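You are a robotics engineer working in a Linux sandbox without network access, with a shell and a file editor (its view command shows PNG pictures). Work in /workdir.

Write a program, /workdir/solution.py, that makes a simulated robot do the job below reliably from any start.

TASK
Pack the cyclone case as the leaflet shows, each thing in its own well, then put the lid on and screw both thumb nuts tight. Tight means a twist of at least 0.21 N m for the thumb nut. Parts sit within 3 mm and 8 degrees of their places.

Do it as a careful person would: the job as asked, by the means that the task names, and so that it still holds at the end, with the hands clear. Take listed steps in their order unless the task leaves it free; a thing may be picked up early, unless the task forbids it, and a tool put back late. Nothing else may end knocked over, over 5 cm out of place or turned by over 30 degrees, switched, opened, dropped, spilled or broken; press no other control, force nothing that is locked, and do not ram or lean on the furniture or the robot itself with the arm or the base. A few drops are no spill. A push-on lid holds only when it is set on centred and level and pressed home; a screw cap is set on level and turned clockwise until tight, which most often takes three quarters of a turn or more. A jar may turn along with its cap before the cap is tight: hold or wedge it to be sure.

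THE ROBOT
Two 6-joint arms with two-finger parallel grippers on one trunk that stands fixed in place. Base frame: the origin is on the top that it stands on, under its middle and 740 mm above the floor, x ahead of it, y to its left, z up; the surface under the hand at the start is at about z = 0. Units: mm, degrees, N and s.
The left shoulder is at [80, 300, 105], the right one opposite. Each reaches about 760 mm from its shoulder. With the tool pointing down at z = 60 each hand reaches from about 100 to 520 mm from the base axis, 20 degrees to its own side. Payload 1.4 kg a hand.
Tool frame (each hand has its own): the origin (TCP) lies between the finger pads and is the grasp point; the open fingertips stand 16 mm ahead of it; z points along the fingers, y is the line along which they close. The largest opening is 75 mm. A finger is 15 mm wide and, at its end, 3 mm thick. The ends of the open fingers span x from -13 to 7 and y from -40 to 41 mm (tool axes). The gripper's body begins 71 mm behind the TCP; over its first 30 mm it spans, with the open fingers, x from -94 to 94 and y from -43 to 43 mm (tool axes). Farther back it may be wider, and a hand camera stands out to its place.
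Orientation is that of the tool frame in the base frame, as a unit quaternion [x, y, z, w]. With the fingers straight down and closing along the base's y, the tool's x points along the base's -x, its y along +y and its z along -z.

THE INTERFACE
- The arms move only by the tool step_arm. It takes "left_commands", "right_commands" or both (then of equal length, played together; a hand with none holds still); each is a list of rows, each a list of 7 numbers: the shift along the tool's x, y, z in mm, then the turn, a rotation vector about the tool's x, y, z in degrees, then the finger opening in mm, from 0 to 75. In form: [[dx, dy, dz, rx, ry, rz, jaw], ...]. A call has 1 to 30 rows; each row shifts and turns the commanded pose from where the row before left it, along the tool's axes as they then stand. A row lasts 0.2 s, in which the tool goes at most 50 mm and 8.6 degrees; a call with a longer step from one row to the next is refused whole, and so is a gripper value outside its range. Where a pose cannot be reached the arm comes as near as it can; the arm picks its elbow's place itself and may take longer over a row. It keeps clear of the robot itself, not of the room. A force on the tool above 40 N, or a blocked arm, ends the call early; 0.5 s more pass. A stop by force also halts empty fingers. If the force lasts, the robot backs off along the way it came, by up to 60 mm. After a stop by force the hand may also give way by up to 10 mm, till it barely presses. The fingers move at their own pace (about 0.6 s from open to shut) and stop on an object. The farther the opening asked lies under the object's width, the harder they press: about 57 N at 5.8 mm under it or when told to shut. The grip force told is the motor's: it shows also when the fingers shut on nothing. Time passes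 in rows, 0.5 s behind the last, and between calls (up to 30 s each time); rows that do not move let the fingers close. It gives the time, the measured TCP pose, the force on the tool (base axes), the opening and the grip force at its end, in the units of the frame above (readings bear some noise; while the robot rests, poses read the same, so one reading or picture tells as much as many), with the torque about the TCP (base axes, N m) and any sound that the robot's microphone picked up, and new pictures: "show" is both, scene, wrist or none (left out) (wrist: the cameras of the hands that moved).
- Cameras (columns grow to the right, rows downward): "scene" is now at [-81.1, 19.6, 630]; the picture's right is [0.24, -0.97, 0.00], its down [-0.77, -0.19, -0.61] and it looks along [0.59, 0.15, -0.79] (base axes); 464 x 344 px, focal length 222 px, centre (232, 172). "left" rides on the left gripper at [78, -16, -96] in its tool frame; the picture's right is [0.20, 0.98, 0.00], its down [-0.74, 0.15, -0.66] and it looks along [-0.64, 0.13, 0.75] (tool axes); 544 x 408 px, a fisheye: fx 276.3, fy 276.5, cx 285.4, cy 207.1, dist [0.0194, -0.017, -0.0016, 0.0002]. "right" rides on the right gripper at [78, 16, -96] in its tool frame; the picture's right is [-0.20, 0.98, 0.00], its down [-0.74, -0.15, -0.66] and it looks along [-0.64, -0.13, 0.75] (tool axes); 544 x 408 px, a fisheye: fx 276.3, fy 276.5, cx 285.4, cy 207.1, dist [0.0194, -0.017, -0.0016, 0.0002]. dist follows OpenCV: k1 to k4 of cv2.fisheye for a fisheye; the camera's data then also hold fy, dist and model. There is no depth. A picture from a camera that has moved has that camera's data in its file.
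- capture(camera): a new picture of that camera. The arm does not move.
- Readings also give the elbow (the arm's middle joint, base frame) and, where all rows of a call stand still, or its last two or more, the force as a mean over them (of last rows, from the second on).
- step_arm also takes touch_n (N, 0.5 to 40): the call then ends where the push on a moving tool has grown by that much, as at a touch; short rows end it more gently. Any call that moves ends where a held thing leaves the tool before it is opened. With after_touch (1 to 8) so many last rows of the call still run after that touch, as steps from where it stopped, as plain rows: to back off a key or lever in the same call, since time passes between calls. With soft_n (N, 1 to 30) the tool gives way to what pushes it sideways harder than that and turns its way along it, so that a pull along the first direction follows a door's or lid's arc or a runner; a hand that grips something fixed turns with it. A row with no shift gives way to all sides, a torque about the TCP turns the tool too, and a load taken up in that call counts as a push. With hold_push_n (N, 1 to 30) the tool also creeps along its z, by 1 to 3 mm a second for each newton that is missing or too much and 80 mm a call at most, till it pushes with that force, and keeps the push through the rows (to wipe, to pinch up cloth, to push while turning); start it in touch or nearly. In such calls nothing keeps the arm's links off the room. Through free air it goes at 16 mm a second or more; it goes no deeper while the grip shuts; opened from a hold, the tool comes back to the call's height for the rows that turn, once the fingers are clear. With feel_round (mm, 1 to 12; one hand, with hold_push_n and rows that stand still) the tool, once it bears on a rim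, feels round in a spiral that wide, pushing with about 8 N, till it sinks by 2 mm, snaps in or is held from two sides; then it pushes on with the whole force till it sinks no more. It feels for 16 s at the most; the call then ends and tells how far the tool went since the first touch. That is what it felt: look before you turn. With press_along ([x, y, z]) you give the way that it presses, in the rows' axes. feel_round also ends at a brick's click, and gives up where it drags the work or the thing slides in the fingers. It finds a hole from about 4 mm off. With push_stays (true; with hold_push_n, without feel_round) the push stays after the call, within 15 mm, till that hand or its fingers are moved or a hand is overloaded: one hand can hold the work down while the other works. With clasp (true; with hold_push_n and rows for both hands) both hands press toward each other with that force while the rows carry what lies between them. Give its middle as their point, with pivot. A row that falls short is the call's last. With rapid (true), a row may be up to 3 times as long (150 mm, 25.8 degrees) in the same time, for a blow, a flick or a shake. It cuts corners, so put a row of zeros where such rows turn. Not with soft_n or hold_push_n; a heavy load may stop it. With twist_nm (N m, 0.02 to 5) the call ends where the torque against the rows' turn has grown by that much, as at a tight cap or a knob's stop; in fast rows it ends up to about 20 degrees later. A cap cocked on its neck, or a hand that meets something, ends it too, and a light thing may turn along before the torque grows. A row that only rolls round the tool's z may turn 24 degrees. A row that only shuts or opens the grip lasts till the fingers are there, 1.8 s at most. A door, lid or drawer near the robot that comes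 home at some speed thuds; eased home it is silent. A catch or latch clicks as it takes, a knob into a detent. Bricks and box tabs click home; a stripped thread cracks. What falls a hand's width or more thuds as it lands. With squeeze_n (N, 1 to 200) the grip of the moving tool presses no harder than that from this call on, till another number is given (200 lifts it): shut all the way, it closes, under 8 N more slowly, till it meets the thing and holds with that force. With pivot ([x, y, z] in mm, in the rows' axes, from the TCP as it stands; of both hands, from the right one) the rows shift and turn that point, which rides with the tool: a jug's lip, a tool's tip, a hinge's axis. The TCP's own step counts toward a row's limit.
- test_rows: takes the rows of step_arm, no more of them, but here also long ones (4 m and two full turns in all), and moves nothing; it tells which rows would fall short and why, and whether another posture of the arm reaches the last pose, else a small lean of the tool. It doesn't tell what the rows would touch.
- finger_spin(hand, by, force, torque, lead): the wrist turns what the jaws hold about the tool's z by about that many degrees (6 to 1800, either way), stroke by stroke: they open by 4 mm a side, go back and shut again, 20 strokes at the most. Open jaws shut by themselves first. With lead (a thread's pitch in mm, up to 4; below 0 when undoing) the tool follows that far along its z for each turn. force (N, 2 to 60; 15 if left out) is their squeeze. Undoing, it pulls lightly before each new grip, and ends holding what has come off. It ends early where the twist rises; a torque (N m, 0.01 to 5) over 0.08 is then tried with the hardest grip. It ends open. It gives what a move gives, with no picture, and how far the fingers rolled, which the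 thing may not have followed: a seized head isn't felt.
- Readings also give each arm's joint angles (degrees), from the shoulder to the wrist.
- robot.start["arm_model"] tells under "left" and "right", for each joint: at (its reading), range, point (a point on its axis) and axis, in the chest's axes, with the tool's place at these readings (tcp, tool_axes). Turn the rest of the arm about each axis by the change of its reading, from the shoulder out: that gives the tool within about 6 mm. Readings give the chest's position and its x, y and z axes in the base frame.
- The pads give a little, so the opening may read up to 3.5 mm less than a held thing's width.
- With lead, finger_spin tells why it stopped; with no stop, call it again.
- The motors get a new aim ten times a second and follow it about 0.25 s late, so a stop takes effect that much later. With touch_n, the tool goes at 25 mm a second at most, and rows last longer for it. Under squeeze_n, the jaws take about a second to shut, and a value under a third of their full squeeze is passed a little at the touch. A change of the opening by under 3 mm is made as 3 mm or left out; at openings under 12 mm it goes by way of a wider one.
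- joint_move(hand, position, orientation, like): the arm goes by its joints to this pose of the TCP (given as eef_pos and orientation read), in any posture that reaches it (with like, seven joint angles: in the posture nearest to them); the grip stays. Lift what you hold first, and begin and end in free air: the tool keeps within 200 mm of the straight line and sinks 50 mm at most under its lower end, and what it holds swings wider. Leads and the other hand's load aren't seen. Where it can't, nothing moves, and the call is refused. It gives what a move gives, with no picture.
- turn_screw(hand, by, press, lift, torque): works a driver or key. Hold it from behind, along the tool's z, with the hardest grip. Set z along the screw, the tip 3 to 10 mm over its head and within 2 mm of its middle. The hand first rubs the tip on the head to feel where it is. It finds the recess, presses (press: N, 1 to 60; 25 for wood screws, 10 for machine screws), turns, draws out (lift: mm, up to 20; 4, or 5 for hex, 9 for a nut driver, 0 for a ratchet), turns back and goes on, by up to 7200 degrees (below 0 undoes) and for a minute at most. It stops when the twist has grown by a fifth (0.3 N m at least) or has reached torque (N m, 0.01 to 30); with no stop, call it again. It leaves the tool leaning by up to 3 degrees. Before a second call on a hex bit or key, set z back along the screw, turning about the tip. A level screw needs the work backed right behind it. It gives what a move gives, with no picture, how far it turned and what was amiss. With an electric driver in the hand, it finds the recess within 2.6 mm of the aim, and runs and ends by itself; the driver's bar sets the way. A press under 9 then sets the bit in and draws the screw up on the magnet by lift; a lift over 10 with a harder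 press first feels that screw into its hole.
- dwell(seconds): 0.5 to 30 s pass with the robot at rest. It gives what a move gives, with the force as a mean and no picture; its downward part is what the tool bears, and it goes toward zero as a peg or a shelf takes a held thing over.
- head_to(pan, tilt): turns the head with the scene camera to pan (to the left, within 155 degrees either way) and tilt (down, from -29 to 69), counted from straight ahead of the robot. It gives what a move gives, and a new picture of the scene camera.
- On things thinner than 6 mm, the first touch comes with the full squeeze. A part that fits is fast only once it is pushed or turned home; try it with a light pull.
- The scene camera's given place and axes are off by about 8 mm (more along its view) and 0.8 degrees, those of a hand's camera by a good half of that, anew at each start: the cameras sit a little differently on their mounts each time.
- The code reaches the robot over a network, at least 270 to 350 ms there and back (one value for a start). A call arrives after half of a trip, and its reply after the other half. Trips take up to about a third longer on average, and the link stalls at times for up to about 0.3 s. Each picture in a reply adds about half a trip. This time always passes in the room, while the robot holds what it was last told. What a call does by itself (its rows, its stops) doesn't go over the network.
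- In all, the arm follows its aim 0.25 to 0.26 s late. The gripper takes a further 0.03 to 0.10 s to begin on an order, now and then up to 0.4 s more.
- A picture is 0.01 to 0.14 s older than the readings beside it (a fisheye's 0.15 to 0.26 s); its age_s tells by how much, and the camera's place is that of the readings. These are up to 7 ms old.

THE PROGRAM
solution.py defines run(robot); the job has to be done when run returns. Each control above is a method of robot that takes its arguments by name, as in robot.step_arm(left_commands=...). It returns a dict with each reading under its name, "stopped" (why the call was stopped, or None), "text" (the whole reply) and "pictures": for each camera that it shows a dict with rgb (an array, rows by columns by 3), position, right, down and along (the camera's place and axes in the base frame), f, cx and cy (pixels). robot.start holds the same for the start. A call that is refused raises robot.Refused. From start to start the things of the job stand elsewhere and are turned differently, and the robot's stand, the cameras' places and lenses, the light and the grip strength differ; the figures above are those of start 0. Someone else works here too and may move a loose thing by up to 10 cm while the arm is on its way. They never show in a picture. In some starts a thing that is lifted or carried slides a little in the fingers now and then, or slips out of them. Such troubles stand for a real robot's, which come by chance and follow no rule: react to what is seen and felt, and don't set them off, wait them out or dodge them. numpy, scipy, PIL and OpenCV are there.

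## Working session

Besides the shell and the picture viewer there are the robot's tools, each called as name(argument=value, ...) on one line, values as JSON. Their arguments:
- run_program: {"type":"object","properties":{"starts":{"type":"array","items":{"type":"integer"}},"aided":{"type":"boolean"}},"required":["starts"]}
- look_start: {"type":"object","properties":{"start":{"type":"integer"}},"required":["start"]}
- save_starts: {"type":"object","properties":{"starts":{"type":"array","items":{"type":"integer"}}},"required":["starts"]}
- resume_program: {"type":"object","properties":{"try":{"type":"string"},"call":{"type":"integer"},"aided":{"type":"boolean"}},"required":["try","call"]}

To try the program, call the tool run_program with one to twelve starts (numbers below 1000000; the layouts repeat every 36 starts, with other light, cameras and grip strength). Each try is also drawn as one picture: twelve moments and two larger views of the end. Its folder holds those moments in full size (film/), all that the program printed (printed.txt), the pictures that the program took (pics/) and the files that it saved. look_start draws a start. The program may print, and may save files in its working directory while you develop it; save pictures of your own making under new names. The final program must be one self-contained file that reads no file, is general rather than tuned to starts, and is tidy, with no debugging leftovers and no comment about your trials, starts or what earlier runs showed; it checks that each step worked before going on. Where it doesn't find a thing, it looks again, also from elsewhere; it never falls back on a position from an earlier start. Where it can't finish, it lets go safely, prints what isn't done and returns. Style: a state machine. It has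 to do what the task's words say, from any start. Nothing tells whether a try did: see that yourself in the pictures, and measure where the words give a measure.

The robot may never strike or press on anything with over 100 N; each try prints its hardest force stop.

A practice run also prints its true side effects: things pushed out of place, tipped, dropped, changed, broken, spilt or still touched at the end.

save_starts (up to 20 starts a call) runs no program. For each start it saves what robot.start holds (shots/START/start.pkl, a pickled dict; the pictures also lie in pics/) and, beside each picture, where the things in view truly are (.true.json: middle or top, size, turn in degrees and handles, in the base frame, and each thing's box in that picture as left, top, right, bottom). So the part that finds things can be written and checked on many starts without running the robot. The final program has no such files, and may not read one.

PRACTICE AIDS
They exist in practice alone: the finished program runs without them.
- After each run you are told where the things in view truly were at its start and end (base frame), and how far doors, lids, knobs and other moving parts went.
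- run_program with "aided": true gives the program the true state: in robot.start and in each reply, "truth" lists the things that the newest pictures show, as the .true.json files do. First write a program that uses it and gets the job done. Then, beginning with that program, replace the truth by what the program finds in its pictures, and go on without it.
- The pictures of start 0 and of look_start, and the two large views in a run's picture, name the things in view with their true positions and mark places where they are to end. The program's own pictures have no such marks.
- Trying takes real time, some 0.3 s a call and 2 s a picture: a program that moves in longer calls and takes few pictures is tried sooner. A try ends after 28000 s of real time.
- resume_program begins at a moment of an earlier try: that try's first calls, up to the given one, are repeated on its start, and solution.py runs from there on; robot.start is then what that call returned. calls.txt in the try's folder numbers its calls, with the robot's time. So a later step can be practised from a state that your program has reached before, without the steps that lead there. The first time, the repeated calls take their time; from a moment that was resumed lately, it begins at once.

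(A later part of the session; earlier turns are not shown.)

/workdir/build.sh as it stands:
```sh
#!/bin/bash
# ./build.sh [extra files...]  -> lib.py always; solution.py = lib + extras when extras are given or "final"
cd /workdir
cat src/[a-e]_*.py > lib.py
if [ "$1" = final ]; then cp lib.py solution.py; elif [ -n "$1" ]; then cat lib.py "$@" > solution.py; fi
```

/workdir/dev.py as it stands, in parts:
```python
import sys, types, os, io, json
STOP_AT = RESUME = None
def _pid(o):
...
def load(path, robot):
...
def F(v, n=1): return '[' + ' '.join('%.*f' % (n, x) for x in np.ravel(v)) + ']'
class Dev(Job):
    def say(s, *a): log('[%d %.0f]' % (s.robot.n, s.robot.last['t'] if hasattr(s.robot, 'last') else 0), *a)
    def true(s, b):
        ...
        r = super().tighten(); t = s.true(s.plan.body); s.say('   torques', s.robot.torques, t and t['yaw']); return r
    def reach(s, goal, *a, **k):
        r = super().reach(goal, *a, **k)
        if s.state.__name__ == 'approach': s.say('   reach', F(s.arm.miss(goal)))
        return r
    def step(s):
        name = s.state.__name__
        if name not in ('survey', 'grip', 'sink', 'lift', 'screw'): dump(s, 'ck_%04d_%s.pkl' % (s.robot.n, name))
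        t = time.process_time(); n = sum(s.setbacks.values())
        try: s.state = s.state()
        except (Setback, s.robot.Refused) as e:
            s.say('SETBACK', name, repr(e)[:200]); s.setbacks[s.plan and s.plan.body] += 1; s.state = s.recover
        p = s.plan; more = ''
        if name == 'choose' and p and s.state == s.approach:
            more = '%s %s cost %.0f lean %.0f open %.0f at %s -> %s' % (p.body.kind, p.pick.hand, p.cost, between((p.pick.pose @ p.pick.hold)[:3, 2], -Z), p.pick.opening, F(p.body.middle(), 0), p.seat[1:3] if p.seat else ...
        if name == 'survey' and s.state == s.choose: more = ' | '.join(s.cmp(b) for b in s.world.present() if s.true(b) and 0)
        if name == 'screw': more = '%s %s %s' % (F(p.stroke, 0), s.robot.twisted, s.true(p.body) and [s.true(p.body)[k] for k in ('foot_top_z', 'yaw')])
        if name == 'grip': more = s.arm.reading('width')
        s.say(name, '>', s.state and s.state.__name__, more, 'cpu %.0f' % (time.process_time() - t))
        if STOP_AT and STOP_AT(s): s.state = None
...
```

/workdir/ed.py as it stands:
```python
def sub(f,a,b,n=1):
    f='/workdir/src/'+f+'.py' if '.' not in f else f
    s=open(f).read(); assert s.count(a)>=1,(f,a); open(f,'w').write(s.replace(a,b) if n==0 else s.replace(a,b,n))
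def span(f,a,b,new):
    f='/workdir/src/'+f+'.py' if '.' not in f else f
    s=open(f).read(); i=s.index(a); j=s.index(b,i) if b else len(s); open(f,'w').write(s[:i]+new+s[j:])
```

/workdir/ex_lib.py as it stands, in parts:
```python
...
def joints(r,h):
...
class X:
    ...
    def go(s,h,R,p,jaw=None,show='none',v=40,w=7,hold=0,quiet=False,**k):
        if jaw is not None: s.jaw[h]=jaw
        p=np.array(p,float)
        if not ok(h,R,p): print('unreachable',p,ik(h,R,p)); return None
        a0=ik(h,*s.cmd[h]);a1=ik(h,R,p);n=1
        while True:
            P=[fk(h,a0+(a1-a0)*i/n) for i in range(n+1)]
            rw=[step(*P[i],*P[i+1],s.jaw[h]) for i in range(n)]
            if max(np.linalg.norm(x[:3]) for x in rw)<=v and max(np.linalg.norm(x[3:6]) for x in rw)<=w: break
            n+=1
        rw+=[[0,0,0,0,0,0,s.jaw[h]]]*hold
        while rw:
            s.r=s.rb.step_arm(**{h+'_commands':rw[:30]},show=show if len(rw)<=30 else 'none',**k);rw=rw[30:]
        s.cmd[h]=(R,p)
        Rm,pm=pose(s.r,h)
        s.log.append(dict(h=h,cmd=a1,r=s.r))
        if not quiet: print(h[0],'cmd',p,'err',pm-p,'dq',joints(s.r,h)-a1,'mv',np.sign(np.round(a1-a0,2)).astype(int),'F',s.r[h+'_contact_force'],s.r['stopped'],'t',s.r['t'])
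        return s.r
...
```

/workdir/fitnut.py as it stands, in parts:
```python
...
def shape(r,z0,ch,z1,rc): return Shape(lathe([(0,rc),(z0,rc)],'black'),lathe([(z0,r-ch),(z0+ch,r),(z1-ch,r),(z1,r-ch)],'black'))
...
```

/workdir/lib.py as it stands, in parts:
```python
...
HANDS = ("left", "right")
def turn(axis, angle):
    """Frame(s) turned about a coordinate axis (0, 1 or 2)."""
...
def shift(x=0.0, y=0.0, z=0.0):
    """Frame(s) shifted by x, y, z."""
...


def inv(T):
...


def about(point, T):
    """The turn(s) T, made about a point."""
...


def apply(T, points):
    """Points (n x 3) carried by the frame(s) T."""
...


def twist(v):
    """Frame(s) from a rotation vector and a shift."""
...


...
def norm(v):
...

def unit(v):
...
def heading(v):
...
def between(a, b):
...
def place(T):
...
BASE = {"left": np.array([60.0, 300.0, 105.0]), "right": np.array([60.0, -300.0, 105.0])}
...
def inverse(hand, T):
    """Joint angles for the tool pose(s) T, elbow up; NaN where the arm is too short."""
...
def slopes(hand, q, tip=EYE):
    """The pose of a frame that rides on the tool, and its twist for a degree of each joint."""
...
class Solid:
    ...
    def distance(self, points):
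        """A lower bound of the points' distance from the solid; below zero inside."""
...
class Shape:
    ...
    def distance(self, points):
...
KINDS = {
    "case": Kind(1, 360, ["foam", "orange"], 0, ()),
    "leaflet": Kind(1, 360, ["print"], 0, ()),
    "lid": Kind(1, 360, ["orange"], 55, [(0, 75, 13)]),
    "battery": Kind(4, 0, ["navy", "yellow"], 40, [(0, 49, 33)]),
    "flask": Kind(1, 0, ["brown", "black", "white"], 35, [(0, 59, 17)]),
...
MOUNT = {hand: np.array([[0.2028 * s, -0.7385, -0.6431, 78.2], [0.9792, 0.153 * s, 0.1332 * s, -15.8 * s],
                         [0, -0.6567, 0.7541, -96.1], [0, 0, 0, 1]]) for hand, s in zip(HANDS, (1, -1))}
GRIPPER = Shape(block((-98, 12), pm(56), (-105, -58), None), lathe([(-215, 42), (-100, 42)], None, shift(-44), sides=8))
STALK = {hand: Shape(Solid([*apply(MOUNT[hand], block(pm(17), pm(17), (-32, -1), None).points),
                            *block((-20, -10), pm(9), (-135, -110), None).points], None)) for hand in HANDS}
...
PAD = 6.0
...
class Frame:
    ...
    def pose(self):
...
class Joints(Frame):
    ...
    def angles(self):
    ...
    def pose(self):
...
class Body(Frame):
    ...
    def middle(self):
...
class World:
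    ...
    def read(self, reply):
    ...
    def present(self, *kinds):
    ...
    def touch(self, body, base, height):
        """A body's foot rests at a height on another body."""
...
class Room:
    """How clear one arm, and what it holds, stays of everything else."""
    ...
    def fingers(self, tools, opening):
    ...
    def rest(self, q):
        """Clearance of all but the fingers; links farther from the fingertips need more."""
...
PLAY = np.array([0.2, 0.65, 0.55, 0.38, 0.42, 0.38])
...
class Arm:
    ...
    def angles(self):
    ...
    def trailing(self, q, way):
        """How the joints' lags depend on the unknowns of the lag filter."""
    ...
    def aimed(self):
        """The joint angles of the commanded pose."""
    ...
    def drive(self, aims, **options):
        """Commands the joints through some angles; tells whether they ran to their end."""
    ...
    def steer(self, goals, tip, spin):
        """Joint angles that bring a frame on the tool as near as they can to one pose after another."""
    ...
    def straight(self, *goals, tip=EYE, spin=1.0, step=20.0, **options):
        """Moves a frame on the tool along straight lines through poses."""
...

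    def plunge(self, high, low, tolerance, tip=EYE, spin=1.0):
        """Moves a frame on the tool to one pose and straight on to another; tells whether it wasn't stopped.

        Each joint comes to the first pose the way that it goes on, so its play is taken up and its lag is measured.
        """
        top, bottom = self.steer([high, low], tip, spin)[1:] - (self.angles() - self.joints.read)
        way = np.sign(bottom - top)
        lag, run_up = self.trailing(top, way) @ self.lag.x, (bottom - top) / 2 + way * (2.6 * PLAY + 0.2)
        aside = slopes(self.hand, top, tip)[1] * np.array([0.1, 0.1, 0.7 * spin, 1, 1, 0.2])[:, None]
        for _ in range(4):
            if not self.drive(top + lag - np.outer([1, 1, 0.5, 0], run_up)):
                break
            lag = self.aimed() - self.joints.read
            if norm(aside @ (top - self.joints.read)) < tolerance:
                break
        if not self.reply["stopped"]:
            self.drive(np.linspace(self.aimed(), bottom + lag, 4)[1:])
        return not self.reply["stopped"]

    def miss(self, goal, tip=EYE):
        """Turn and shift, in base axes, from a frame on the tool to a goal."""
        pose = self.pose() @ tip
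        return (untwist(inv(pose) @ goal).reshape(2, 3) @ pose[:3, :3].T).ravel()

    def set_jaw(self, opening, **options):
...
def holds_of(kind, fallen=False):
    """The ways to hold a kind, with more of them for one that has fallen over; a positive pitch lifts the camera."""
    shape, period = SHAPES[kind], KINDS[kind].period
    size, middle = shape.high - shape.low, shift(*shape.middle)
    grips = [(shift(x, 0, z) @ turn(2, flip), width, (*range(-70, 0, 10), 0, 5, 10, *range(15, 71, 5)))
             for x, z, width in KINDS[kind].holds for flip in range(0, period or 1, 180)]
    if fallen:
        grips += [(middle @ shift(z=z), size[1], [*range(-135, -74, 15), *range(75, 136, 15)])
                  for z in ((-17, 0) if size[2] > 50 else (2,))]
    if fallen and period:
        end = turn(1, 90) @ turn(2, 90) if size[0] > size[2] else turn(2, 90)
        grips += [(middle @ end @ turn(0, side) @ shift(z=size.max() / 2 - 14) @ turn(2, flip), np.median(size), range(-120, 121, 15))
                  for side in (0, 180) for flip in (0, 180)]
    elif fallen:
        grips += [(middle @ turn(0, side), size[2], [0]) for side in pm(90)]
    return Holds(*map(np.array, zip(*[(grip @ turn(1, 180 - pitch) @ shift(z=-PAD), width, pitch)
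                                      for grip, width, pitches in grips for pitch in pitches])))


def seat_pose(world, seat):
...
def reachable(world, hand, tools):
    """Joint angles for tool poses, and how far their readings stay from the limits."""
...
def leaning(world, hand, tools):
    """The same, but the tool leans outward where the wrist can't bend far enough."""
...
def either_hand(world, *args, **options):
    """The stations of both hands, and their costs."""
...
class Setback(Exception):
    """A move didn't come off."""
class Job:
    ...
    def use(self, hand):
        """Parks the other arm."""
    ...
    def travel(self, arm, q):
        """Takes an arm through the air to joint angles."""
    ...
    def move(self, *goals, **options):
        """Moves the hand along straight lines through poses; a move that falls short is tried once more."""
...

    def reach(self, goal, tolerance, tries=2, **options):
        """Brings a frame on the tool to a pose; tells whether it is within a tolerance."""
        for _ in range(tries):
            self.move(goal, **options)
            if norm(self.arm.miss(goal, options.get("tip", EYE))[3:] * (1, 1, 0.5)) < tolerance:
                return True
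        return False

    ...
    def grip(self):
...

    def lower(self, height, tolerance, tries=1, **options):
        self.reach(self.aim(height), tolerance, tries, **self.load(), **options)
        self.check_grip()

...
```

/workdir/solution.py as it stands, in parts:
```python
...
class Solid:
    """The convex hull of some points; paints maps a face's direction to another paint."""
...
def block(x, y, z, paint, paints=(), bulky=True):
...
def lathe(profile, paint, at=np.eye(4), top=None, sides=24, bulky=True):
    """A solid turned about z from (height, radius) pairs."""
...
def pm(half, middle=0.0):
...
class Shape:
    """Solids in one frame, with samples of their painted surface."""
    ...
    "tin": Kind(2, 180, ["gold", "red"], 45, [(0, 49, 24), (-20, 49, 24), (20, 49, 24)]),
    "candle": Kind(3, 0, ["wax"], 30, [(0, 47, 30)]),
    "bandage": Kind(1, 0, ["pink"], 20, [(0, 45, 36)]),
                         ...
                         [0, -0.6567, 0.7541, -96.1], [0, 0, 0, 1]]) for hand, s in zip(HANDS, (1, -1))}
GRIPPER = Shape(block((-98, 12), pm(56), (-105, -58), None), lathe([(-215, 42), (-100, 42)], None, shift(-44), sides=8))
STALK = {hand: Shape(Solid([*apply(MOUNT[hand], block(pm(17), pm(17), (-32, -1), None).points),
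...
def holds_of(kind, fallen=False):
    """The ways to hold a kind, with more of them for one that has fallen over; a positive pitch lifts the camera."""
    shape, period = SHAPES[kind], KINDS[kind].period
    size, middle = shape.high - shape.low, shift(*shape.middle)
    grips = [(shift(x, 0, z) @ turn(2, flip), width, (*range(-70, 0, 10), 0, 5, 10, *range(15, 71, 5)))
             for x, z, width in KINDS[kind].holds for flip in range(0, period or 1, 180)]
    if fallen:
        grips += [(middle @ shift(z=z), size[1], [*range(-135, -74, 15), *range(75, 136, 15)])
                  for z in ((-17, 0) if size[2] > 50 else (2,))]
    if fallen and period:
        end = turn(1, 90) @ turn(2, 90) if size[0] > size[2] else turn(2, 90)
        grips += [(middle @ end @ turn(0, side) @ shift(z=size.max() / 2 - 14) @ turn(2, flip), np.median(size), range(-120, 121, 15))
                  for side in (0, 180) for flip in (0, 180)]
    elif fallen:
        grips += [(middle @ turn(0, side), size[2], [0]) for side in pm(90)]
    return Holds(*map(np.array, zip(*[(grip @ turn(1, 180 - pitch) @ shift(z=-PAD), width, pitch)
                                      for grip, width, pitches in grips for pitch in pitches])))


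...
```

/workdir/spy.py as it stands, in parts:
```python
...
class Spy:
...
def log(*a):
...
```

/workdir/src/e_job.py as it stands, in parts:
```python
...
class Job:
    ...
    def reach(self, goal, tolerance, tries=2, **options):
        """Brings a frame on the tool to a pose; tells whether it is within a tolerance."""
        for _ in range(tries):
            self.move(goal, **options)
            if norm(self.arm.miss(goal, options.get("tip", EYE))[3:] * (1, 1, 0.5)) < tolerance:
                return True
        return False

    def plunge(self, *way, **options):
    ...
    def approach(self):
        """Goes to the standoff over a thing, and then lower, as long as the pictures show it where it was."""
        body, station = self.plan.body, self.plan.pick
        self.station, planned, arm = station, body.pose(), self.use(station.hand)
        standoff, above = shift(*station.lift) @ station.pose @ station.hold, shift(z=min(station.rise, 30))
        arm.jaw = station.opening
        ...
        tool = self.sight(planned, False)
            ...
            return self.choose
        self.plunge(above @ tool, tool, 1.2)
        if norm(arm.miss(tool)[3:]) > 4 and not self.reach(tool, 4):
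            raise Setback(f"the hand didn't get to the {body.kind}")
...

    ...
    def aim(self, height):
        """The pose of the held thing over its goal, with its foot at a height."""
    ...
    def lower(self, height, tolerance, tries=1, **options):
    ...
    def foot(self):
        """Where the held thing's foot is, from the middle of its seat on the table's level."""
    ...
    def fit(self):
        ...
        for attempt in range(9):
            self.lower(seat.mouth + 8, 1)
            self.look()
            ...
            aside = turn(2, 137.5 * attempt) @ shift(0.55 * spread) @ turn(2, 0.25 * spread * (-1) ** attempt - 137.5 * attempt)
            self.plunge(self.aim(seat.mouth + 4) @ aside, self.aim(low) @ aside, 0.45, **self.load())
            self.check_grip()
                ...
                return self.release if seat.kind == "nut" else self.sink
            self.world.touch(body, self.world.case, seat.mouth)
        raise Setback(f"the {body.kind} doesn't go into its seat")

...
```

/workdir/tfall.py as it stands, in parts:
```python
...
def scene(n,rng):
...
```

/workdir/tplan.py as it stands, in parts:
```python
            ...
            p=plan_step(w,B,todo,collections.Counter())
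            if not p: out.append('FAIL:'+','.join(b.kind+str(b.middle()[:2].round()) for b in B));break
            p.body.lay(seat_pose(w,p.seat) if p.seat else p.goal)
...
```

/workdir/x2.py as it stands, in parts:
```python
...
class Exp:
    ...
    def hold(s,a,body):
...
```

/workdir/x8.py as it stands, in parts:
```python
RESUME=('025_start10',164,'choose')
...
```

```bash
cd /workdir && cat > x9.py <<'E'
def run(robot):
    rb=Spy(robot);job=load(__import__('glob').glob('/workdir/runs/025_start10/ck_0164_choose.pkl')[0],rb);arm=job.use('left');out=[]
    for x,y,lean,roll in((330,400,0,60),(500,200,10,-40),(620,330,35,0)):
        yaw=heading(np.array([x-60,y-300]));T=shift(x,y,135)@turn(2,yaw)@turn(1,180-lean)@turn(2,roll)
        job.travel(arm,inverse('left',T));tip=inv(T)@shift(x,y,90);high=T@tip
        top,bottom=arm.steer([high,shift(z=-16)@high],tip,1.0)[1:]-(arm.angles()-arm.joints.read)
        way=np.sign(bottom-top);lag=arm.trailing(top,way)@arm.lag.x;run_up=(bottom-top)/2+way*(2.6*PLAY+0.2)
        S=slopes('left',top,tip)[1];log('pose',F(top),'travel',F(bottom-top,2),'lag',F(lag,2))
        for prof in([1,1,.5,0],[1,1,.5,.25,.1,0],[1,1,.6,.4,.3,.22,.15,.09,.04,0]):
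            A=[];B=[];L=[]
            for k in range(5):
                arm.drive(top+lag-np.outer(prof,run_up));a=arm.joints.read.copy();L.append(arm.aimed()-a)
                arm.drive(top+lag+np.outer([.08,.19,.3],bottom-top));A.append(S@(a-top));B.append(S@(arm.joints.read-a))
            A,B,L=map(np.array,(A,B,L))
            log(len(prof),'lag',F(L.mean(0),2),'sd',F(L.std(0,ddof=1),2));log('    at',F(A.mean(0)[2:],2),'sd',F(A.std(0,ddof=1)[2:],2),'drift',F(B.mean(0)[2:],2),'sd',F(B.std(0,ddof=1)[2:],2))
E
./build.sh spy.py dev.py x9.py
```

```text
(no output)
```

resume_program(try="025_start10", call=164, aided=true)

```text
start 10: the program ran to its end; ended at 528 s after 93 calls; force stops 0; side effects: none; picture: runs/027_start10/film.png
truly, at the start (base frame, mm): cyclone case middle [403.0, 120.0, 51.0], turned -135.0 degrees; large battery middle [265.0, -136.0, 31.0], turned -128.0 degrees; large battery middle [184.0, -26.0, 31.0], turned -130.0 degrees; large battery middle [265.0, 18.0, 31.0], turned -135.0 degrees; large battery middle [382.0, -88.0, 31.0], turned 43.0 degrees; tablet tube middle [237.0, 178.0, 33.0], turned -32.0 degrees; antiseptic flask middle [708.0, 226.0, 33.0], turned 43.0 degrees; pocket radio middle [173.0, 53.0, 31.0], turned -45.0 degrees; pocket torch middle [202.0, 81.0, 15.0], turned -45.0 degrees; flat sardine tin middle [610.0, 245.0, 30.0], turned 120.0 degrees; flat sardine tin middle [265.0, -39.0, 30.0], turned -135.0 degrees; storm candle middle [507.0, 33.0, 29.0], turned -60.0 degrees; storm candle middle [678.0, 350.0, 29.0], turned -137.0 degrees; storm candle middle [349.0, 290.0, 29.0], turned -141.0 degrees; storm matchbox middle [244.0, -18.0, 27.0], turned -135.0 degrees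; bandage roll middle [318.0, -77.0, 27.0], turned 52.0 degrees
truly, at the end (base frame, mm): cyclone case middle [403.0, 120.0, 51.0], turned -135.0 degrees; large battery middle [501.0, 118.0, 43.0], turned -56.0 degrees; large battery middle [439.0, 56.0, 43.0], turned -161.0 degrees; large battery middle [533.0, 150.0, 43.0], turned -10.0 degrees; large battery middle [470.0, 87.0, 43.0], turned 127.0 degrees; tablet tube middle [408.0, 25.0, 45.0], turned 170.0 degrees; antiseptic flask middle [378.0, -6.0, 45.0], turned 84.0 degrees; pocket radio middle [173.0, 53.0, 31.0], turned -45.0 degrees; pocket torch middle [202.0, 81.0, 15.0], turned -45.0 degrees; flat sardine tin middle [610.0, 245.0, 30.0], turned 120.0 degrees; flat sardine tin middle [265.0, -39.0, 30.0], turned -135.0 degrees; storm candle middle [507.0, 33.0, 29.0], turned -60.0 degrees; storm candle middle [678.0, 350.0, 29.0], turned -137.0 degrees; storm candle middle [349.0, 290.0, 29.0], turned -141.0 degrees; storm matchbox middle [244.0, -18.0, 27.0], turned -135.0 degrees; bandage roll middle [318.0, -77.0, 27.0], turned 52.0 degrees
```

```bash
cd /workdir && cat runs/027_start10/log.txt | cut -c1-200 | head -30
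```

```text
pose [13.3 8.5 2.8 78.4 -1.8 52.4] travel [0.00 0.02 3.61 -3.60 -0.01 0.00] lag [0.24 0.81 0.46 -0.10 -0.51 0.51]
4 lag [0.18 0.48 0.36 -0.06 -0.51 0.39] sd [0.04 0.12 0.15 0.15 0.08 0.10]
    at [-0.04 -0.40 0.33 -1.95] sd [0.08 0.11 0.15 0.48] drift [-0.01 0.89 0.43 -4.92] sd [0.05 0.34 0.17 0.67]
6 lag [0.05 0.20 0.50 0.11 -0.35 0.24] sd [0.01 0.16 0.16 0.15 0.06 0.14]
    at [-0.08 1.01 0.78 -2.85] sd [0.14 0.47 0.18 0.41] drift [-0.02 -0.00 0.07 -5.12] sd [0.02 0.42 0.35 0.37]
10 lag [0.02 0.14 0.53 0.20 -0.42 0.16] sd [0.06 0.06 0.11 0.05 0.07 0.08]
    at [-0.12 1.47 1.38 -3.02] sd [0.05 0.50 0.45 0.44] drift [0.00 0.04 0.31 -4.74] sd [0.02 0.70 0.29 0.61]
pose [-9.2 44.5 -50.6 85.9 -2.4 -37.1] travel [-0.02 -0.66 4.93 -3.59 0.03 0.05] lag [-0.29 -1.06 0.51 -0.03 0.48 0.36]
4 lag [-0.47 -1.30 0.65 -0.05 0.30 0.23] sd [0.06 0.33 0.64 0.37 0.12 0.10]
    at [0.08 0.77 2.06 -1.25] sd [0.13 0.39 0.60 2.56] drift [-0.04 -0.01 -0.09 -4.83] sd [0.08 0.72 0.36 2.65]
6 lag [-0.45 -1.24 0.91 -0.23 0.43 0.34] sd [0.04 0.20 0.77 0.50 0.07 0.10]
    at [0.14 0.70 1.31 0.31] sd [0.09 0.36 0.15 2.60] drift [-0.05 0.46 0.70 -5.29] sd [0.23 0.89 0.33 3.65]
10 lag [-0.50 -1.26 0.97 -0.27 0.30 0.21] sd [0.03 0.15 0.62 0.33 0.08 0.10]
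    at [0.08 0.85 2.27 0.44] sd [0.06 0.54 0.45 1.62] drift [-0.01 0.01 0.16 -6.15] sd [0.04 0.77 0.34 1.74]
pose [3.1 49.4 -54.6 60.2 -1.8 -0.6] travel [0.00 -0.54 4.48 -3.22 -0.00 0.00] lag [0.06 -1.35 0.77 0.20 -0.58 0.27]
4 lag [-0.18 -1.29 1.04 -0.11 -0.31 0.15] sd [0.08 0.21 0.77 0.44 0.10 0.09]
    at [-0.01 -0.63 1.43 1.67] sd [0.12 0.50 0.73 3.20] drift [0.05 -1.16 0.37 -6.33] sd [0.08 0.60 0.56 5.72]
6 lag [-0.13 -1.36 1.55 -0.71 -0.51 0.22] sd [0.03 0.18 0.67 0.44 0.18 0.17]
    at [0.11 -1.80 1.41 2.98] sd [0.22 0.26 0.51 2.52] drift [-0.00 0.13 0.41 -8.34] sd [0.04 0.37 0.32 1.71]
10 lag [-0.10 -1.28 0.94 -0.20 -0.53 0.21] sd [0.04 0.16 0.45 0.28 0.19 0.08]
    at [0.08 -1.39 1.29 1.00] sd [0.13 0.19 0.44 1.28] drift [0.03 0.36 0.23 -4.39] sd [0.06 0.41 0.22 1.22]
```

```bash
cd /workdir && cat > e1.py <<'E'
from ed import *
span('d_move','''        for _ in range(4):
            if not self.drive(top''','    def miss(self, goal','''        lags = []
        while len(lags) < 3 and self.drive(top + lag - np.outer([1, 1, 0.5, 0.25, 0.1, 0], run_up)):
            lags.append(self.aimed() - self.joints.read)
            lag = np.mean(lags, 0)
            if norm(aside @ (top - self.joints.read)) < tolerance:
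                break
        if not self.reply["stopped"]:
            self.drive(top + lag + np.outer([0.08, 0.25, 0.5, 0.75, 0.92, 1], bottom - top))
        return not self.reply["stopped"]

''')
sub('d_move','np.array([0.1, 0.1, 0.7 * spin, 1, 1, 0.2])','np.array([0.1, 0.1, 0.7 * spin, 1, 1, 0.1])')
sub('e_job','self.aim(seat.mouth + 4) @ aside, self.aim(low) @ aside, 0.45,','self.aim(seat.mouth + 5) @ aside, self.aim(low) @ aside, 0.6,')
sub('e_job','self.lower(seat.mouth + 8, 1)','self.lower(seat.mouth + 9, 1)')
sub('e_job','''            self.world.touch(body, self.world.case, seat.mouth)
''','''            if self.foot()[2] > seat.mouth - 2.5:
                self.world.touch(body, self.world.case, seat.mouth)
''')
sub('e_job','''        self.plunge(above @ tool, tool, 1.2)
        if norm(arm.miss(tool)[3:]) > 4 and not self.reach(tool, 4):''','''        self.plunge(above @ tool, tool, 1.5)
        if norm(arm.miss(tool)[3:]) > 3.5 and not self.reach(tool, 3, 4):''')
sub('e_job','''[3:] * (1, 1, 0.5)) < tolerance''','''[3:]) < tolerance''')
E
python e1.py
grep -n "self.reach\|self.lower" src/e_job.py
```

```text
276:        if norm(arm.miss(tool)[3:]) > 3.5 and not self.reach(tool, 3, 4):
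364:        self.reach(self.aim(height), tolerance, tries, **self.load(), **options)
383:            self.lower(seat.mouth + 9, 1)
398:        self.lower(low - 3 * lid, 1, free=False, step=10)
409:        self.lower(12, 2)
410:        self.lower(-1, 1, free=False, step=6)
```

```bash
cd /workdir && cat > e1.py <<'E'
from ed import *
span('e_job','    def reach(self, goal','    def plunge(self','')
sub('e_job','''        if norm(arm.miss(tool)[3:]) > 3.5 and not self.reach(tool, 3, 4):
            raise Setback(f"the hand didn't get to the {body.kind}")
''','''        for tolerance in (3.5, 3, 3, 4):
            if norm(arm.miss(tool)[3:]) > tolerance:
                self.move(tool, step=2)
        if norm(arm.miss(tool)[3:]) > 5:
            raise Setback(f"the hand didn't get to the {body.kind}")
''')
sub('e_job','''    def lower(self, height, tolerance, tries=1, **options):
        self.reach(self.aim(height), tolerance, tries, **self.load(), **options)''','''    def lower(self, height, **options):
        self.move(self.aim(height), **self.load(), **options)''')
sub('e_job','self.lower(seat.mouth + 9, 1)','self.lower(seat.mouth + 9)')
sub('e_job','self.lower(low - 3 * lid, 1, free','self.lower(low - 3 * lid, free')
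sub('e_job','self.lower(12, 2)','self.lower(12)')
sub('e_job','self.lower(-1, 1, free=False, step=6)','self.lower(-2.5, free=False, step=4)')
span('dev.py','    def reach(s, goal','    def step(s)','''    def grip(s):
        s.say('   at', F(s.arm.miss(s.plan.body.pose() @ s.station.hold)[3:]) if not s.plan.body.round else '')
        return super().grip()
    def lift(s):
        b = s.plan.body; how = DROP.pop(b.kind, None)
        if not how: return super().lift()
        arm = s.arm; T = arm.pose(); up = shift(z=25 if b.kind != 'nut' else 30) @ T
        for a in (how, -how):
            tilted = about(place(up), twist(np.r_[b.pose()[:3, abs(a) - 1] * np.sign(a) * 38, 0, 0, 0])) @ up
            q, spare = reachable(s.world, arm.hand, tilted[None])
            if spare[0] > 1 and Room(s.world, arm.hand).rest(q)[0] > 0: break
        else: DROP[b.kind] = how; return super().lift()
        s.move(up, tilted); s.say('DROP', b.kind); arm.set_jaw(70); arm.straight(shift(z=50) @ arm.pose()); arm.set_jaw(0); raise Setback('dropped on purpose')
''')
sub('dev.py','STOP_AT = RESUME = None','STOP_AT = RESUME = None; DROP = {}')
E
python e1.py; ./build.sh; (python tplan.py 0 2 3 4 5 6 7 8 9 10 11 12 13 14 15 16 17 > v/f0.txt 2>&1 & python tplan.py 18 19 20 21 22 24 25 26 27 28 29 30 31 32 33 34 35 > v/f1.txt 2>&1; wait); cat v/f0.txt v/f1.txt | cut -c1-170
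```

```text
Still running in the background as job /tmp/bash_jobs.1000/3d957e652912 (pid 7729).
```

```bash
cd /workdir && cat v/f0.txt v/f1.txt | cut -c1-170; ps aux --sort=-%cpu | head -4 | cut -c1-150
```

```text
0 38s canL45/21 lidL40/31*
2 36s lidL20/22*
3 35s FAIL:tube[410. 241.] radR0/17*
4 28s 
5 38s batR0/17*
6 37s tubL60/27* flaL65/35* lidL40/23*
7 36s tinL54/41* lidL40/31*
8 36s canL55/21 lidL40/22*
9 35s tubL20/20* flaR45/23 radR0/18* canL20/20 lidL10/19*
10 40s flaL50/20
11 32s 
12 33s canL60/28 lidL45/27*
13 32s canL50/21
14 40s tubL55/23*
15 36s tubL50/21 lidL40/27
16 36s canL55/22 lidL45/24*
18 37s tubL60/27* canL55/21 lidL35/21*
19 39s lidL35/21*
20 34s tinL63/50* lidL45/30* lidL10/20*
21 28s 
22 33s FAIL:candle[776. 223.] lidL35/22*
24 38s lidL40/22*
25 37s lidL35/20
26 34s canL50/20 lidL35/22*
27 33s lidL35/26
28 36s flaL55/24
29 40s 
30 32s radR0/18* tinL20/21*
31 39s 
32 30s 
33 38s FAIL:candle[550. 322.] lidL35/21*
34 44s 
USER       PID %CPU %MEM    VSZ   RSS TTY      STAT START   TIME COMMAND
```

```bash
cd /workdir && sleep 45; cat > t.py <<'E'
import sys
src=open('tplan.py').read().replace("if not p: out.append(","if not p: dbg(w,B[0],todo[0]);sys.exit();out.append(")
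def dbg(w,b,seat):
    H=holds_of(b.kind);print(b.kind,b.middle(),'first',np.isfinite(either_hand(w,b,b.pose(),H,picking=True)[1]).sum(),'last',np.isfinite(either_hand(w,b,seat_pose(w,seat),H,seat)[1]).sum())
    print(sorted((round(float(o.shape.distance(apply(inv(o.pose()),b.middle()[None]))[0])),o.kind,o.status) for o in w.present() if o is not b)[:5])
    p=b.pose()
    for hand in HANDS:
        sp=np.arange(0,360,KINDS[b.kind].period or 10);T=(p@turn(2,sp)[:,None]@H.pose).reshape(-1,4,4);hold=np.tile(np.arange(len(H.pose)),len(sp))
        q,spare=reachable(w,hand,T);i=np.flatnonzero((spare>1.5)&(abs(T[:,2,1])<.15)&(T[:,2,2]<-.3))
        if not len(i): print('  ',hand,'unreachable');continue
        room=Room(w,hand,(b,),[(b.shape,p)]);f=np.max([room.fingers(T[i],np.minimum(H.width[hold[i]]+o,75)) for o in(8,14,22)],0);r=room.rest(q[i])
        k=np.argsort(-np.minimum(f,r))[:4]
        print('  ',hand,len(i),['w%d lean%d f%.1f r%.1f sp%.0f'%(H.width[hold[i[j]]],between(T[i[j],:3,2],-Z),f[j],r[j],spare[i[j]]) for j in k])
exec(src)
E
(python t.py 3 & python t.py 33; wait; python t.py 22) 2>&1 | cut -c1-200; tail -n 1 v/f0.txt v/f1.txt
```

```text
tube [410. 241.  33.] first 0 last 17
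[(16, 'lid', 'loose'), (53, 'tin', 'loose'), (113, 'leaflet', 'loose'), (178, 'battery', 'packed'), (179, 'candle', 'loose')]
   left 397 ['w24 lean40 f6.4 r0.7 sp44', 'w24 lean40 f9.8 r0.0 sp45', 'w24 lean40 f6.4 r-1.3 sp47', 'w24 lean40 f-0.8 r-1.5 sp47']
   right 52 ['w24 lean45 f0.2 r-1.7 sp14', 'w24 lean45 f-2.1 r15.0 sp18', 'w24 lean50 f-2.1 r15.1 sp34', 'w24 lean55 f-2.2 r14.5 sp45']
candle [550.   322.    28.25] first 0 last 26
[(13, 'lid', 'loose'), (107, 'case', 'loose'), (128, 'candle', 'packed'), (140, 'tin', 'packed'), (141, 'radio', 'packed')]
   left 266 ['w30 lean10 f2.4 r22.0 sp4', 'w30 lean15 f1.6 r22.0 sp9', 'w30 lean5 f1.3 r22.0 sp2', 'w30 lean20 f0.9 r22.0 sp14']
   right unreachable
candle [776.   223.    28.25] first 0 last 26
[(125, 'leaflet', 'loose'), (133, 'lid', 'loose'), (197, 'case', 'loose'), (221, 'battery', 'packed'), (258, 'battery', 'packed')]
   left 11 ['w30 lean65 f11.1 r-8.4 sp4', 'w30 lean65 f10.9 r-8.4 sp3', 'w30 lean65 f10.9 r-8.4 sp20', 'w30 lean65 f11.1 r-8.4 sp17']
   right unreachable
==> v/f0.txt <==
17 37s tinL46/26

==> v/f1.txt <==
35 36s canL50/20 lidL40/22*
```

```bash
cd /workdir && cat > e1.py <<'E'
from ed import *
sub('b_zkit','GRIPPER = Shape(block((-98, 12), pm(56), (-105, -58), None), lathe(','''GRIPPER = Shape(Solid([(x, y, z) for x, z in ((12, -58), (-86, -58), (-96, -70), (-96, -105), (12, -105)) for y in pm(56)], None),
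                lathe(''')
sub('b_zkit','[(0, 47, 30)]','[(0, 49, 30)]')
sub('d_plan','0, 5, 10, *range(15, 71, 5))','*range(0, 55, 5), *range(54, 70, 3))')
E
python e1.py; ./build.sh; (python tplan.py 22 12 & python tplan.py 6 20; wait) | cut -c1-170; cat > x10.py <<'E'
STOP_AT=lambda j: j.robot.n>1100 or sum(j.setbacks.values())>22
_n=int(os.getcwd().split('start')[-1])%36
DROP.update({11:{'radio':1,'candle':2},13:{'battery':2,'matchbox':1},15:{'tin':1,'tube':2},17:{'bandage':2,'nut':2},19:{'flask':2,'matchbox':2}}.get(_n,{}))
E
./build.sh spy.py dev.py x10.py; tail -5 solution.py | cut -c1-100; free -m | head -2
```

```text
22 36s FAIL:candle[776. 223.] lidL35/22*
6 40s tubL60/27* flaL63/29* lidL40/23*
12 37s canL60/27 lidL40/23*
20 37s tinL60/44* lidL45/30* lidL10/20*
        print('packed', len(job.packed), 'tight', dict(job.turned).values(), 'setbacks', sum(job.set
    except Exception: log(traceback.format_exc()); print(traceback.format_exc()[-600:])
STOP_AT=lambda j: j.robot.n>1100 or sum(j.setbacks.values())>22
_n=int(os.getcwd().split('start')[-1])%36
DROP.update({11:{'radio':1,'candle':2},13:{'battery':2,'matchbox':1},15:{'tin':1,'tube':2},17:{'band
               total        used        free      shared  buff/cache   available
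Mem:            3984         413        3448          13         356        3570
```

```bash
cd /workdir && cat > t1.py <<'E'
from dv import *
exec(open('tfall.py').read().split('ns=[n for')[0])
w=scene('22',np.random.default_rng(0));b=max(w.present('candle'),key=lambda b:b.middle()[0]);p=b.pose()
for z in(49,51):
  for pitch in range(51,72,2):
    T=p@turn(2,np.arange(0,360,5))@shift(z=z)@turn(1,180-pitch)@shift(z=-PAD);q,sp=reachable(w,'left',T);i=np.flatnonzero(sp>1.5)
    if len(i):
        k=i[sp[i].argmax()];r=Room(w,'left',[b]).rest(q[i]);up=[(reachable(w,'left',shift(z=h)@T[i])[1]>1).sum() for h in(12,30)]
        print(z,pitch,len(i),'spare %.0f rest %.1f'%(sp[k],r.max()),q[k],up,'stood',[(leaning(w,'left',shift(*(unit(BASE['left']-place(p))*(1,1,0)*bb+Z*(95-l)))@T[i])[1]>1).sum() for bb,l in((0,0),(20,0),(40,10),(70,20))])
E
python t1.py
```

```text
49 63 5 spare 12 rest -8.6 [ -6.17  70.22 -57.76  14.54   0.15  -0.08] [np.int64(5), np.int64(0)] stood [np.int64(0), np.int64(0), np.int64(5), np.int64(5)]
49 65 9 spare 20 rest -6.4 [ -6.17  67.32 -50.43   8.11   0.15  -0.07] [np.int64(7), np.int64(5)] stood [np.int64(0), np.int64(5), np.int64(9), np.int64(9)]
49 67 9 spare 25 rest -11.7 [ -6.17  65.39 -44.98   2.59   0.16  -0.07] [np.int64(9), np.int64(9)] stood [np.int64(0), np.int64(9), np.int64(9), np.int64(9)]
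49 69 11 spare 29 rest -16.9 [ -6.17  63.99 -40.55  -2.44   0.16  -0.06] [np.int64(11), np.int64(9)] stood [np.int64(3), np.int64(11), np.int64(11), np.int64(11)]
49 71 13 spare 33 rest -22.1 [ -6.17  62.97 -36.81  -7.16   0.16  -0.06] [np.int64(13), np.int64(11)] stood [np.int64(7), np.int64(11), np.int64(13), np.int64(13)]
51 63 5 spare 12 rest -9.1 [ -6.17  70.26 -58.29  15.03   0.15  -0.08] [np.int64(4), np.int64(0)] stood [np.int64(0), np.int64(0), np.int64(5), np.int64(5)]
51 65 8 spare 19 rest -4.4 [ -6.17  67.27 -50.78   8.51   0.15  -0.07] [np.int64(7), np.int64(5)] stood [np.int64(0), np.int64(5), np.int64(8), np.int64(8)]
51 67 9 spare 25 rest -9.7 [ -6.17  65.29 -45.25   2.96   0.16  -0.07] [np.int64(9), np.int64(8)] stood [np.int64(0), np.int64(9), np.int64(9), np.int64(9)]
51 69 11 spare 29 rest -14.9 [ -6.17  63.87 -40.77  -2.1    0.16  -0.06] [np.int64(11), np.int64(9)] stood [np.int64(1), np.int64(11), np.int64(11), np.int64(11)]
51 71 13 spare 33 rest -20.1 [ -6.17  62.83 -36.99  -6.83   0.16  -0.06] [np.int64(12), np.int64(11)] stood [np.int64(6), np.int64(11), np.int64(13), np.int64(13)]
```

```bash
cd /workdir && cat > e1.py <<'E'
from ed import *
sub('b_zkit','Solid([*apply(MOUNT[hand], block(pm(17), pm(17), (-32, -1), None).points),','Solid([*lathe([(-20, 16.5), (-1, 16.5)], None, MOUNT[hand], sides=10).points,')
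sub('b_zkit','[(0, 49, 30)]','[(0, 50, 30)]')
sub('d_plan','*range(0, 55, 5), *range(54, 70, 3))','*range(0, 55, 5), 54, 57, 60, 62, 64, 66, 69)')
sub('d_plan','a positive pitch lifts the camera','a positive pitch lowers the camera')
E
python e1.py; ./build.sh; sed -i 's/for z in(49,51)/for z in(50,)/; s/range(51,72,2)/(62,63,64,65,66)/; s/^for z in/w.present("lid")[0].status="lost"\nfor z in/' t1.py; python t1.py | cut -c1-100; python - <<'E'
import json,glob
for f in glob.glob('/workdir/shots/22/pics/*.true.json')+glob.glob('/workdir/shots/58/pics/*.true.json'):
    print([(t['name'],t['centre'],t['yaw']) for t in json.load(open(f))['things'] if 'lid' in t['name'] or 'case' in t['name']])
E
```

```text
50 62 3 spare 7 rest -13.5 [ -6.17  72.55 -63.42  18.87   0.15  -0.08] [np.int64(0), np.int64(0)] st
50 63 5 spare 12 rest -4.8 [ -6.17  70.24 -58.02  14.78   0.15  -0.08] [np.int64(5), np.int64(0)] st
50 64 7 spare 16 rest 4.6 [ -6.17  68.59 -53.97  11.37   0.15  -0.07] [np.int64(5), np.int64(3)] sto
50 65 8 spare 19 rest 2.1 [ -6.17  67.3  -50.6    8.31   0.15  -0.07] [np.int64(7), np.int64(5)] sto
50 66 9 spare 22 rest -0.4 [ -6.17  66.23 -47.7    5.46   0.16  -0.07] [np.int64(9), np.int64(7)] st
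[('cyclone case', [403.0, 120.0, 51.0], -135.0)]
[('cyclone case', [403.0, 120.0, 51.0], -135.0)]
[('cyclone case', [403.0, 120.0, 51.0], -135.0)]
[('cyclone case', [403.0, 120.0, 51.0], -135.0)]
[('cyclone case', [403.0, 120.0, 51.0], -135.0)]
[('cyclone case', [403.0, 120.0, 51.0], -135.0)]
```

```bash
cd /workdir && cat > x8.py <<'E'
RESUME=('025_start10',164,'choose')
DROP.update({'radio':1})
STOP_AT=lambda j: j.robot.n>330 or any(s.kind=='radio' for s in j.packed)
E
./build.sh spy.py dev.py x8.py && python -c "
import solution"
```

```text
(no output)
```

resume_program(try="025_start10", call=164, aided=true)

```text
start 10: the program ran to its end; ended at 449 s after 41 calls; force stops 0; side effects: none; picture: runs/028_start10/film.png
truly, at the start (base frame, mm): cyclone case middle [403.0, 120.0, 51.0], turned -135.0 degrees; large battery middle [265.0, -136.0, 31.0], turned -128.0 degrees; large battery middle [184.0, -26.0, 31.0], turned -130.0 degrees; large battery middle [265.0, 18.0, 31.0], turned -135.0 degrees; large battery middle [382.0, -88.0, 31.0], turned 43.0 degrees; tablet tube middle [237.0, 178.0, 33.0], turned -32.0 degrees; antiseptic flask middle [708.0, 226.0, 33.0], turned 43.0 degrees; pocket radio middle [173.0, 53.0, 31.0], turned -45.0 degrees; pocket torch middle [202.0, 81.0, 15.0], turned -45.0 degrees; flat sardine tin middle [610.0, 245.0, 30.0], turned 120.0 degrees; flat sardine tin middle [265.0, -39.0, 30.0], turned -135.0 degrees; storm candle middle [507.0, 33.0, 29.0], turned -60.0 degrees; storm candle middle [678.0, 350.0, 29.0], turned -137.0 degrees; storm candle middle [349.0, 290.0, 29.0], turned -141.0 degrees; storm matchbox middle [244.0, -18.0, 27.0], turned -135.0 degrees; bandage roll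 middle [318.0, -77.0, 27.0], turned 52.0 degrees
truly, at the end (base frame, mm): cyclone case middle [403.0, 120.0, 51.0], turned -135.0 degrees; large battery middle [501.0, 118.0, 43.0], turned -56.0 degrees; large battery middle [439.0, 56.0, 43.0], turned -161.0 degrees; large battery middle [533.0, 150.0, 43.0], turned -10.0 degrees; large battery middle [470.0, 87.0, 43.0], turned 127.0 degrees; tablet tube middle [408.0, 25.0, 45.0], turned 170.0 degrees; antiseptic flask middle [378.0, -6.0, 45.0], turned 84.0 degrees; pocket radio middle [458.0, 146.0, 43.0], turned -135.0 degrees; pocket torch middle [207.0, 89.0, 15.0], turned -43.0 degrees; flat sardine tin middle [610.0, 245.0, 30.0], turned 120.0 degrees; flat sardine tin middle [265.0, -39.0, 30.0], turned -135.0 degrees; storm candle middle [507.0, 33.0, 29.0], turned -60.0 degrees; storm candle middle [678.0, 350.0, 29.0], turned -137.0 degrees; storm candle middle [349.0, 290.0, 29.0], turned -141.0 degrees; storm matchbox middle [244.0, -18.0, 27.0], turned -135.0 degrees; bandage roll middle [318.0, -77.0, 27.0], turned 52.0 degrees
packed 7 tight dict_values([]) setbacks 2 calls 205
```

```bash
cd /workdir && cat runs/028_start10/log.txt | grep -v "lower\|cpu 0$" | cut -c1-170 | head -70
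```

```text
[164 360] choose > approach radio left cost 5 lean 0 open 50 at [175 56 32] -> (-58, 21) cpu 5
[166 369]    look radio loose fit 2.9 117/142 err [-0.2 0.2 1.0] tilt 0/0
[168 372]    look radio loose fit 2.8 123/156 err [-0.2 0.2 1.1] tilt 0/0
[170 377]    plunge approach radio [0.1 -0.1 0.0 0.5] -> [-0.2 0.3 -0.4 -0.0] F [1 0 3]
[170 377] approach > grip  cpu 1
[170 377]    at [0.3 -0.4 -0.0]
[172 381] DROP radio
[175 387] SETBACK lift Setback('dropped on purpose')
[178 390]    look radio loose fit 2.7 121/142 err [-0.7 -0.2 1.0] tilt 0/0 +radio[194 70 32] -torch
[178 390] recover > choose  cpu 1
[180 397]    look  +torch[212 95 14]
[180 397] survey > survey  cpu 1
[182 400]    look 
[182 400] choose > approach radio left cost 12 lean 5 open 50 at [194 70 32] -> (-58, 21) cpu 5
[184 411]    look radio loose fit 3.1 125/153 err [-0.8 0.3 1.1] tilt 0/0
[186 414]    look radio loose fit 3.0 135/183 err [-0.8 0.3 1.1] tilt 0/0
[188 419]    plunge approach radio [0.1 0.2 -0.0 -0.4] -> [-0.0 0.6 0.7 0.3] F [-0 -1 1]
[188 419] approach > grip  cpu 1
[188 419]    at [0.6 0.7 0.3]
[191 423]    look radio held fit 3.3 105/148 err [-0.4 -0.7 1.4] tilt 0/0
[191 423] lift > carry  cpu 1
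[193 429]    look radio held fit 2.9 91/138 err [0.4 0.1 2.0] tilt 6/7
[193 429] carry > fit  cpu 1
[195 432]    look radio held fit 2.9 90/130 err [-0.5 0.2 2.3] tilt 0/1
[197 437]    plunge fit radio [-0.0 -0.3 0.1 -0.5] -> [-0.0 -1.2 0.0 -11.6] F [5 -3 9]
[199 439]    look radio held fit 3.0 96/131 err [-0.6 0.2 1.4] tilt 0/1
[201 443]    plunge fit radio [0.0 -0.3 -0.3 -0.5] -> [-0.0 -0.4 -0.2 -0.2] F [0 0 0]
[201 443] fit > sink  cpu 1
[205 449]    look radio loose fit 3.7 72/90 err [-0.3 0.7 1.3] tilt 0/0
[205 449] choose > approach torch left cost 11 lean 5 open 47 at [209 92 15] -> (56, 21) cpu 2
```

```bash
cd /workdir && sed -i 's/np.sign(a) \* 38/np.sign(a) * 52/' dev.py && ./build.sh spy.py dev.py x10.py && python -c "
import py_compile;py_compile.compile('solution.py')" && (nohup sh -c 'for i in $(seq 200); do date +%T; free -m | sed -n 2p; uptime; sleep 60; done' > v/mem.txt 2>&1 &)
```

```text
(no output)
```

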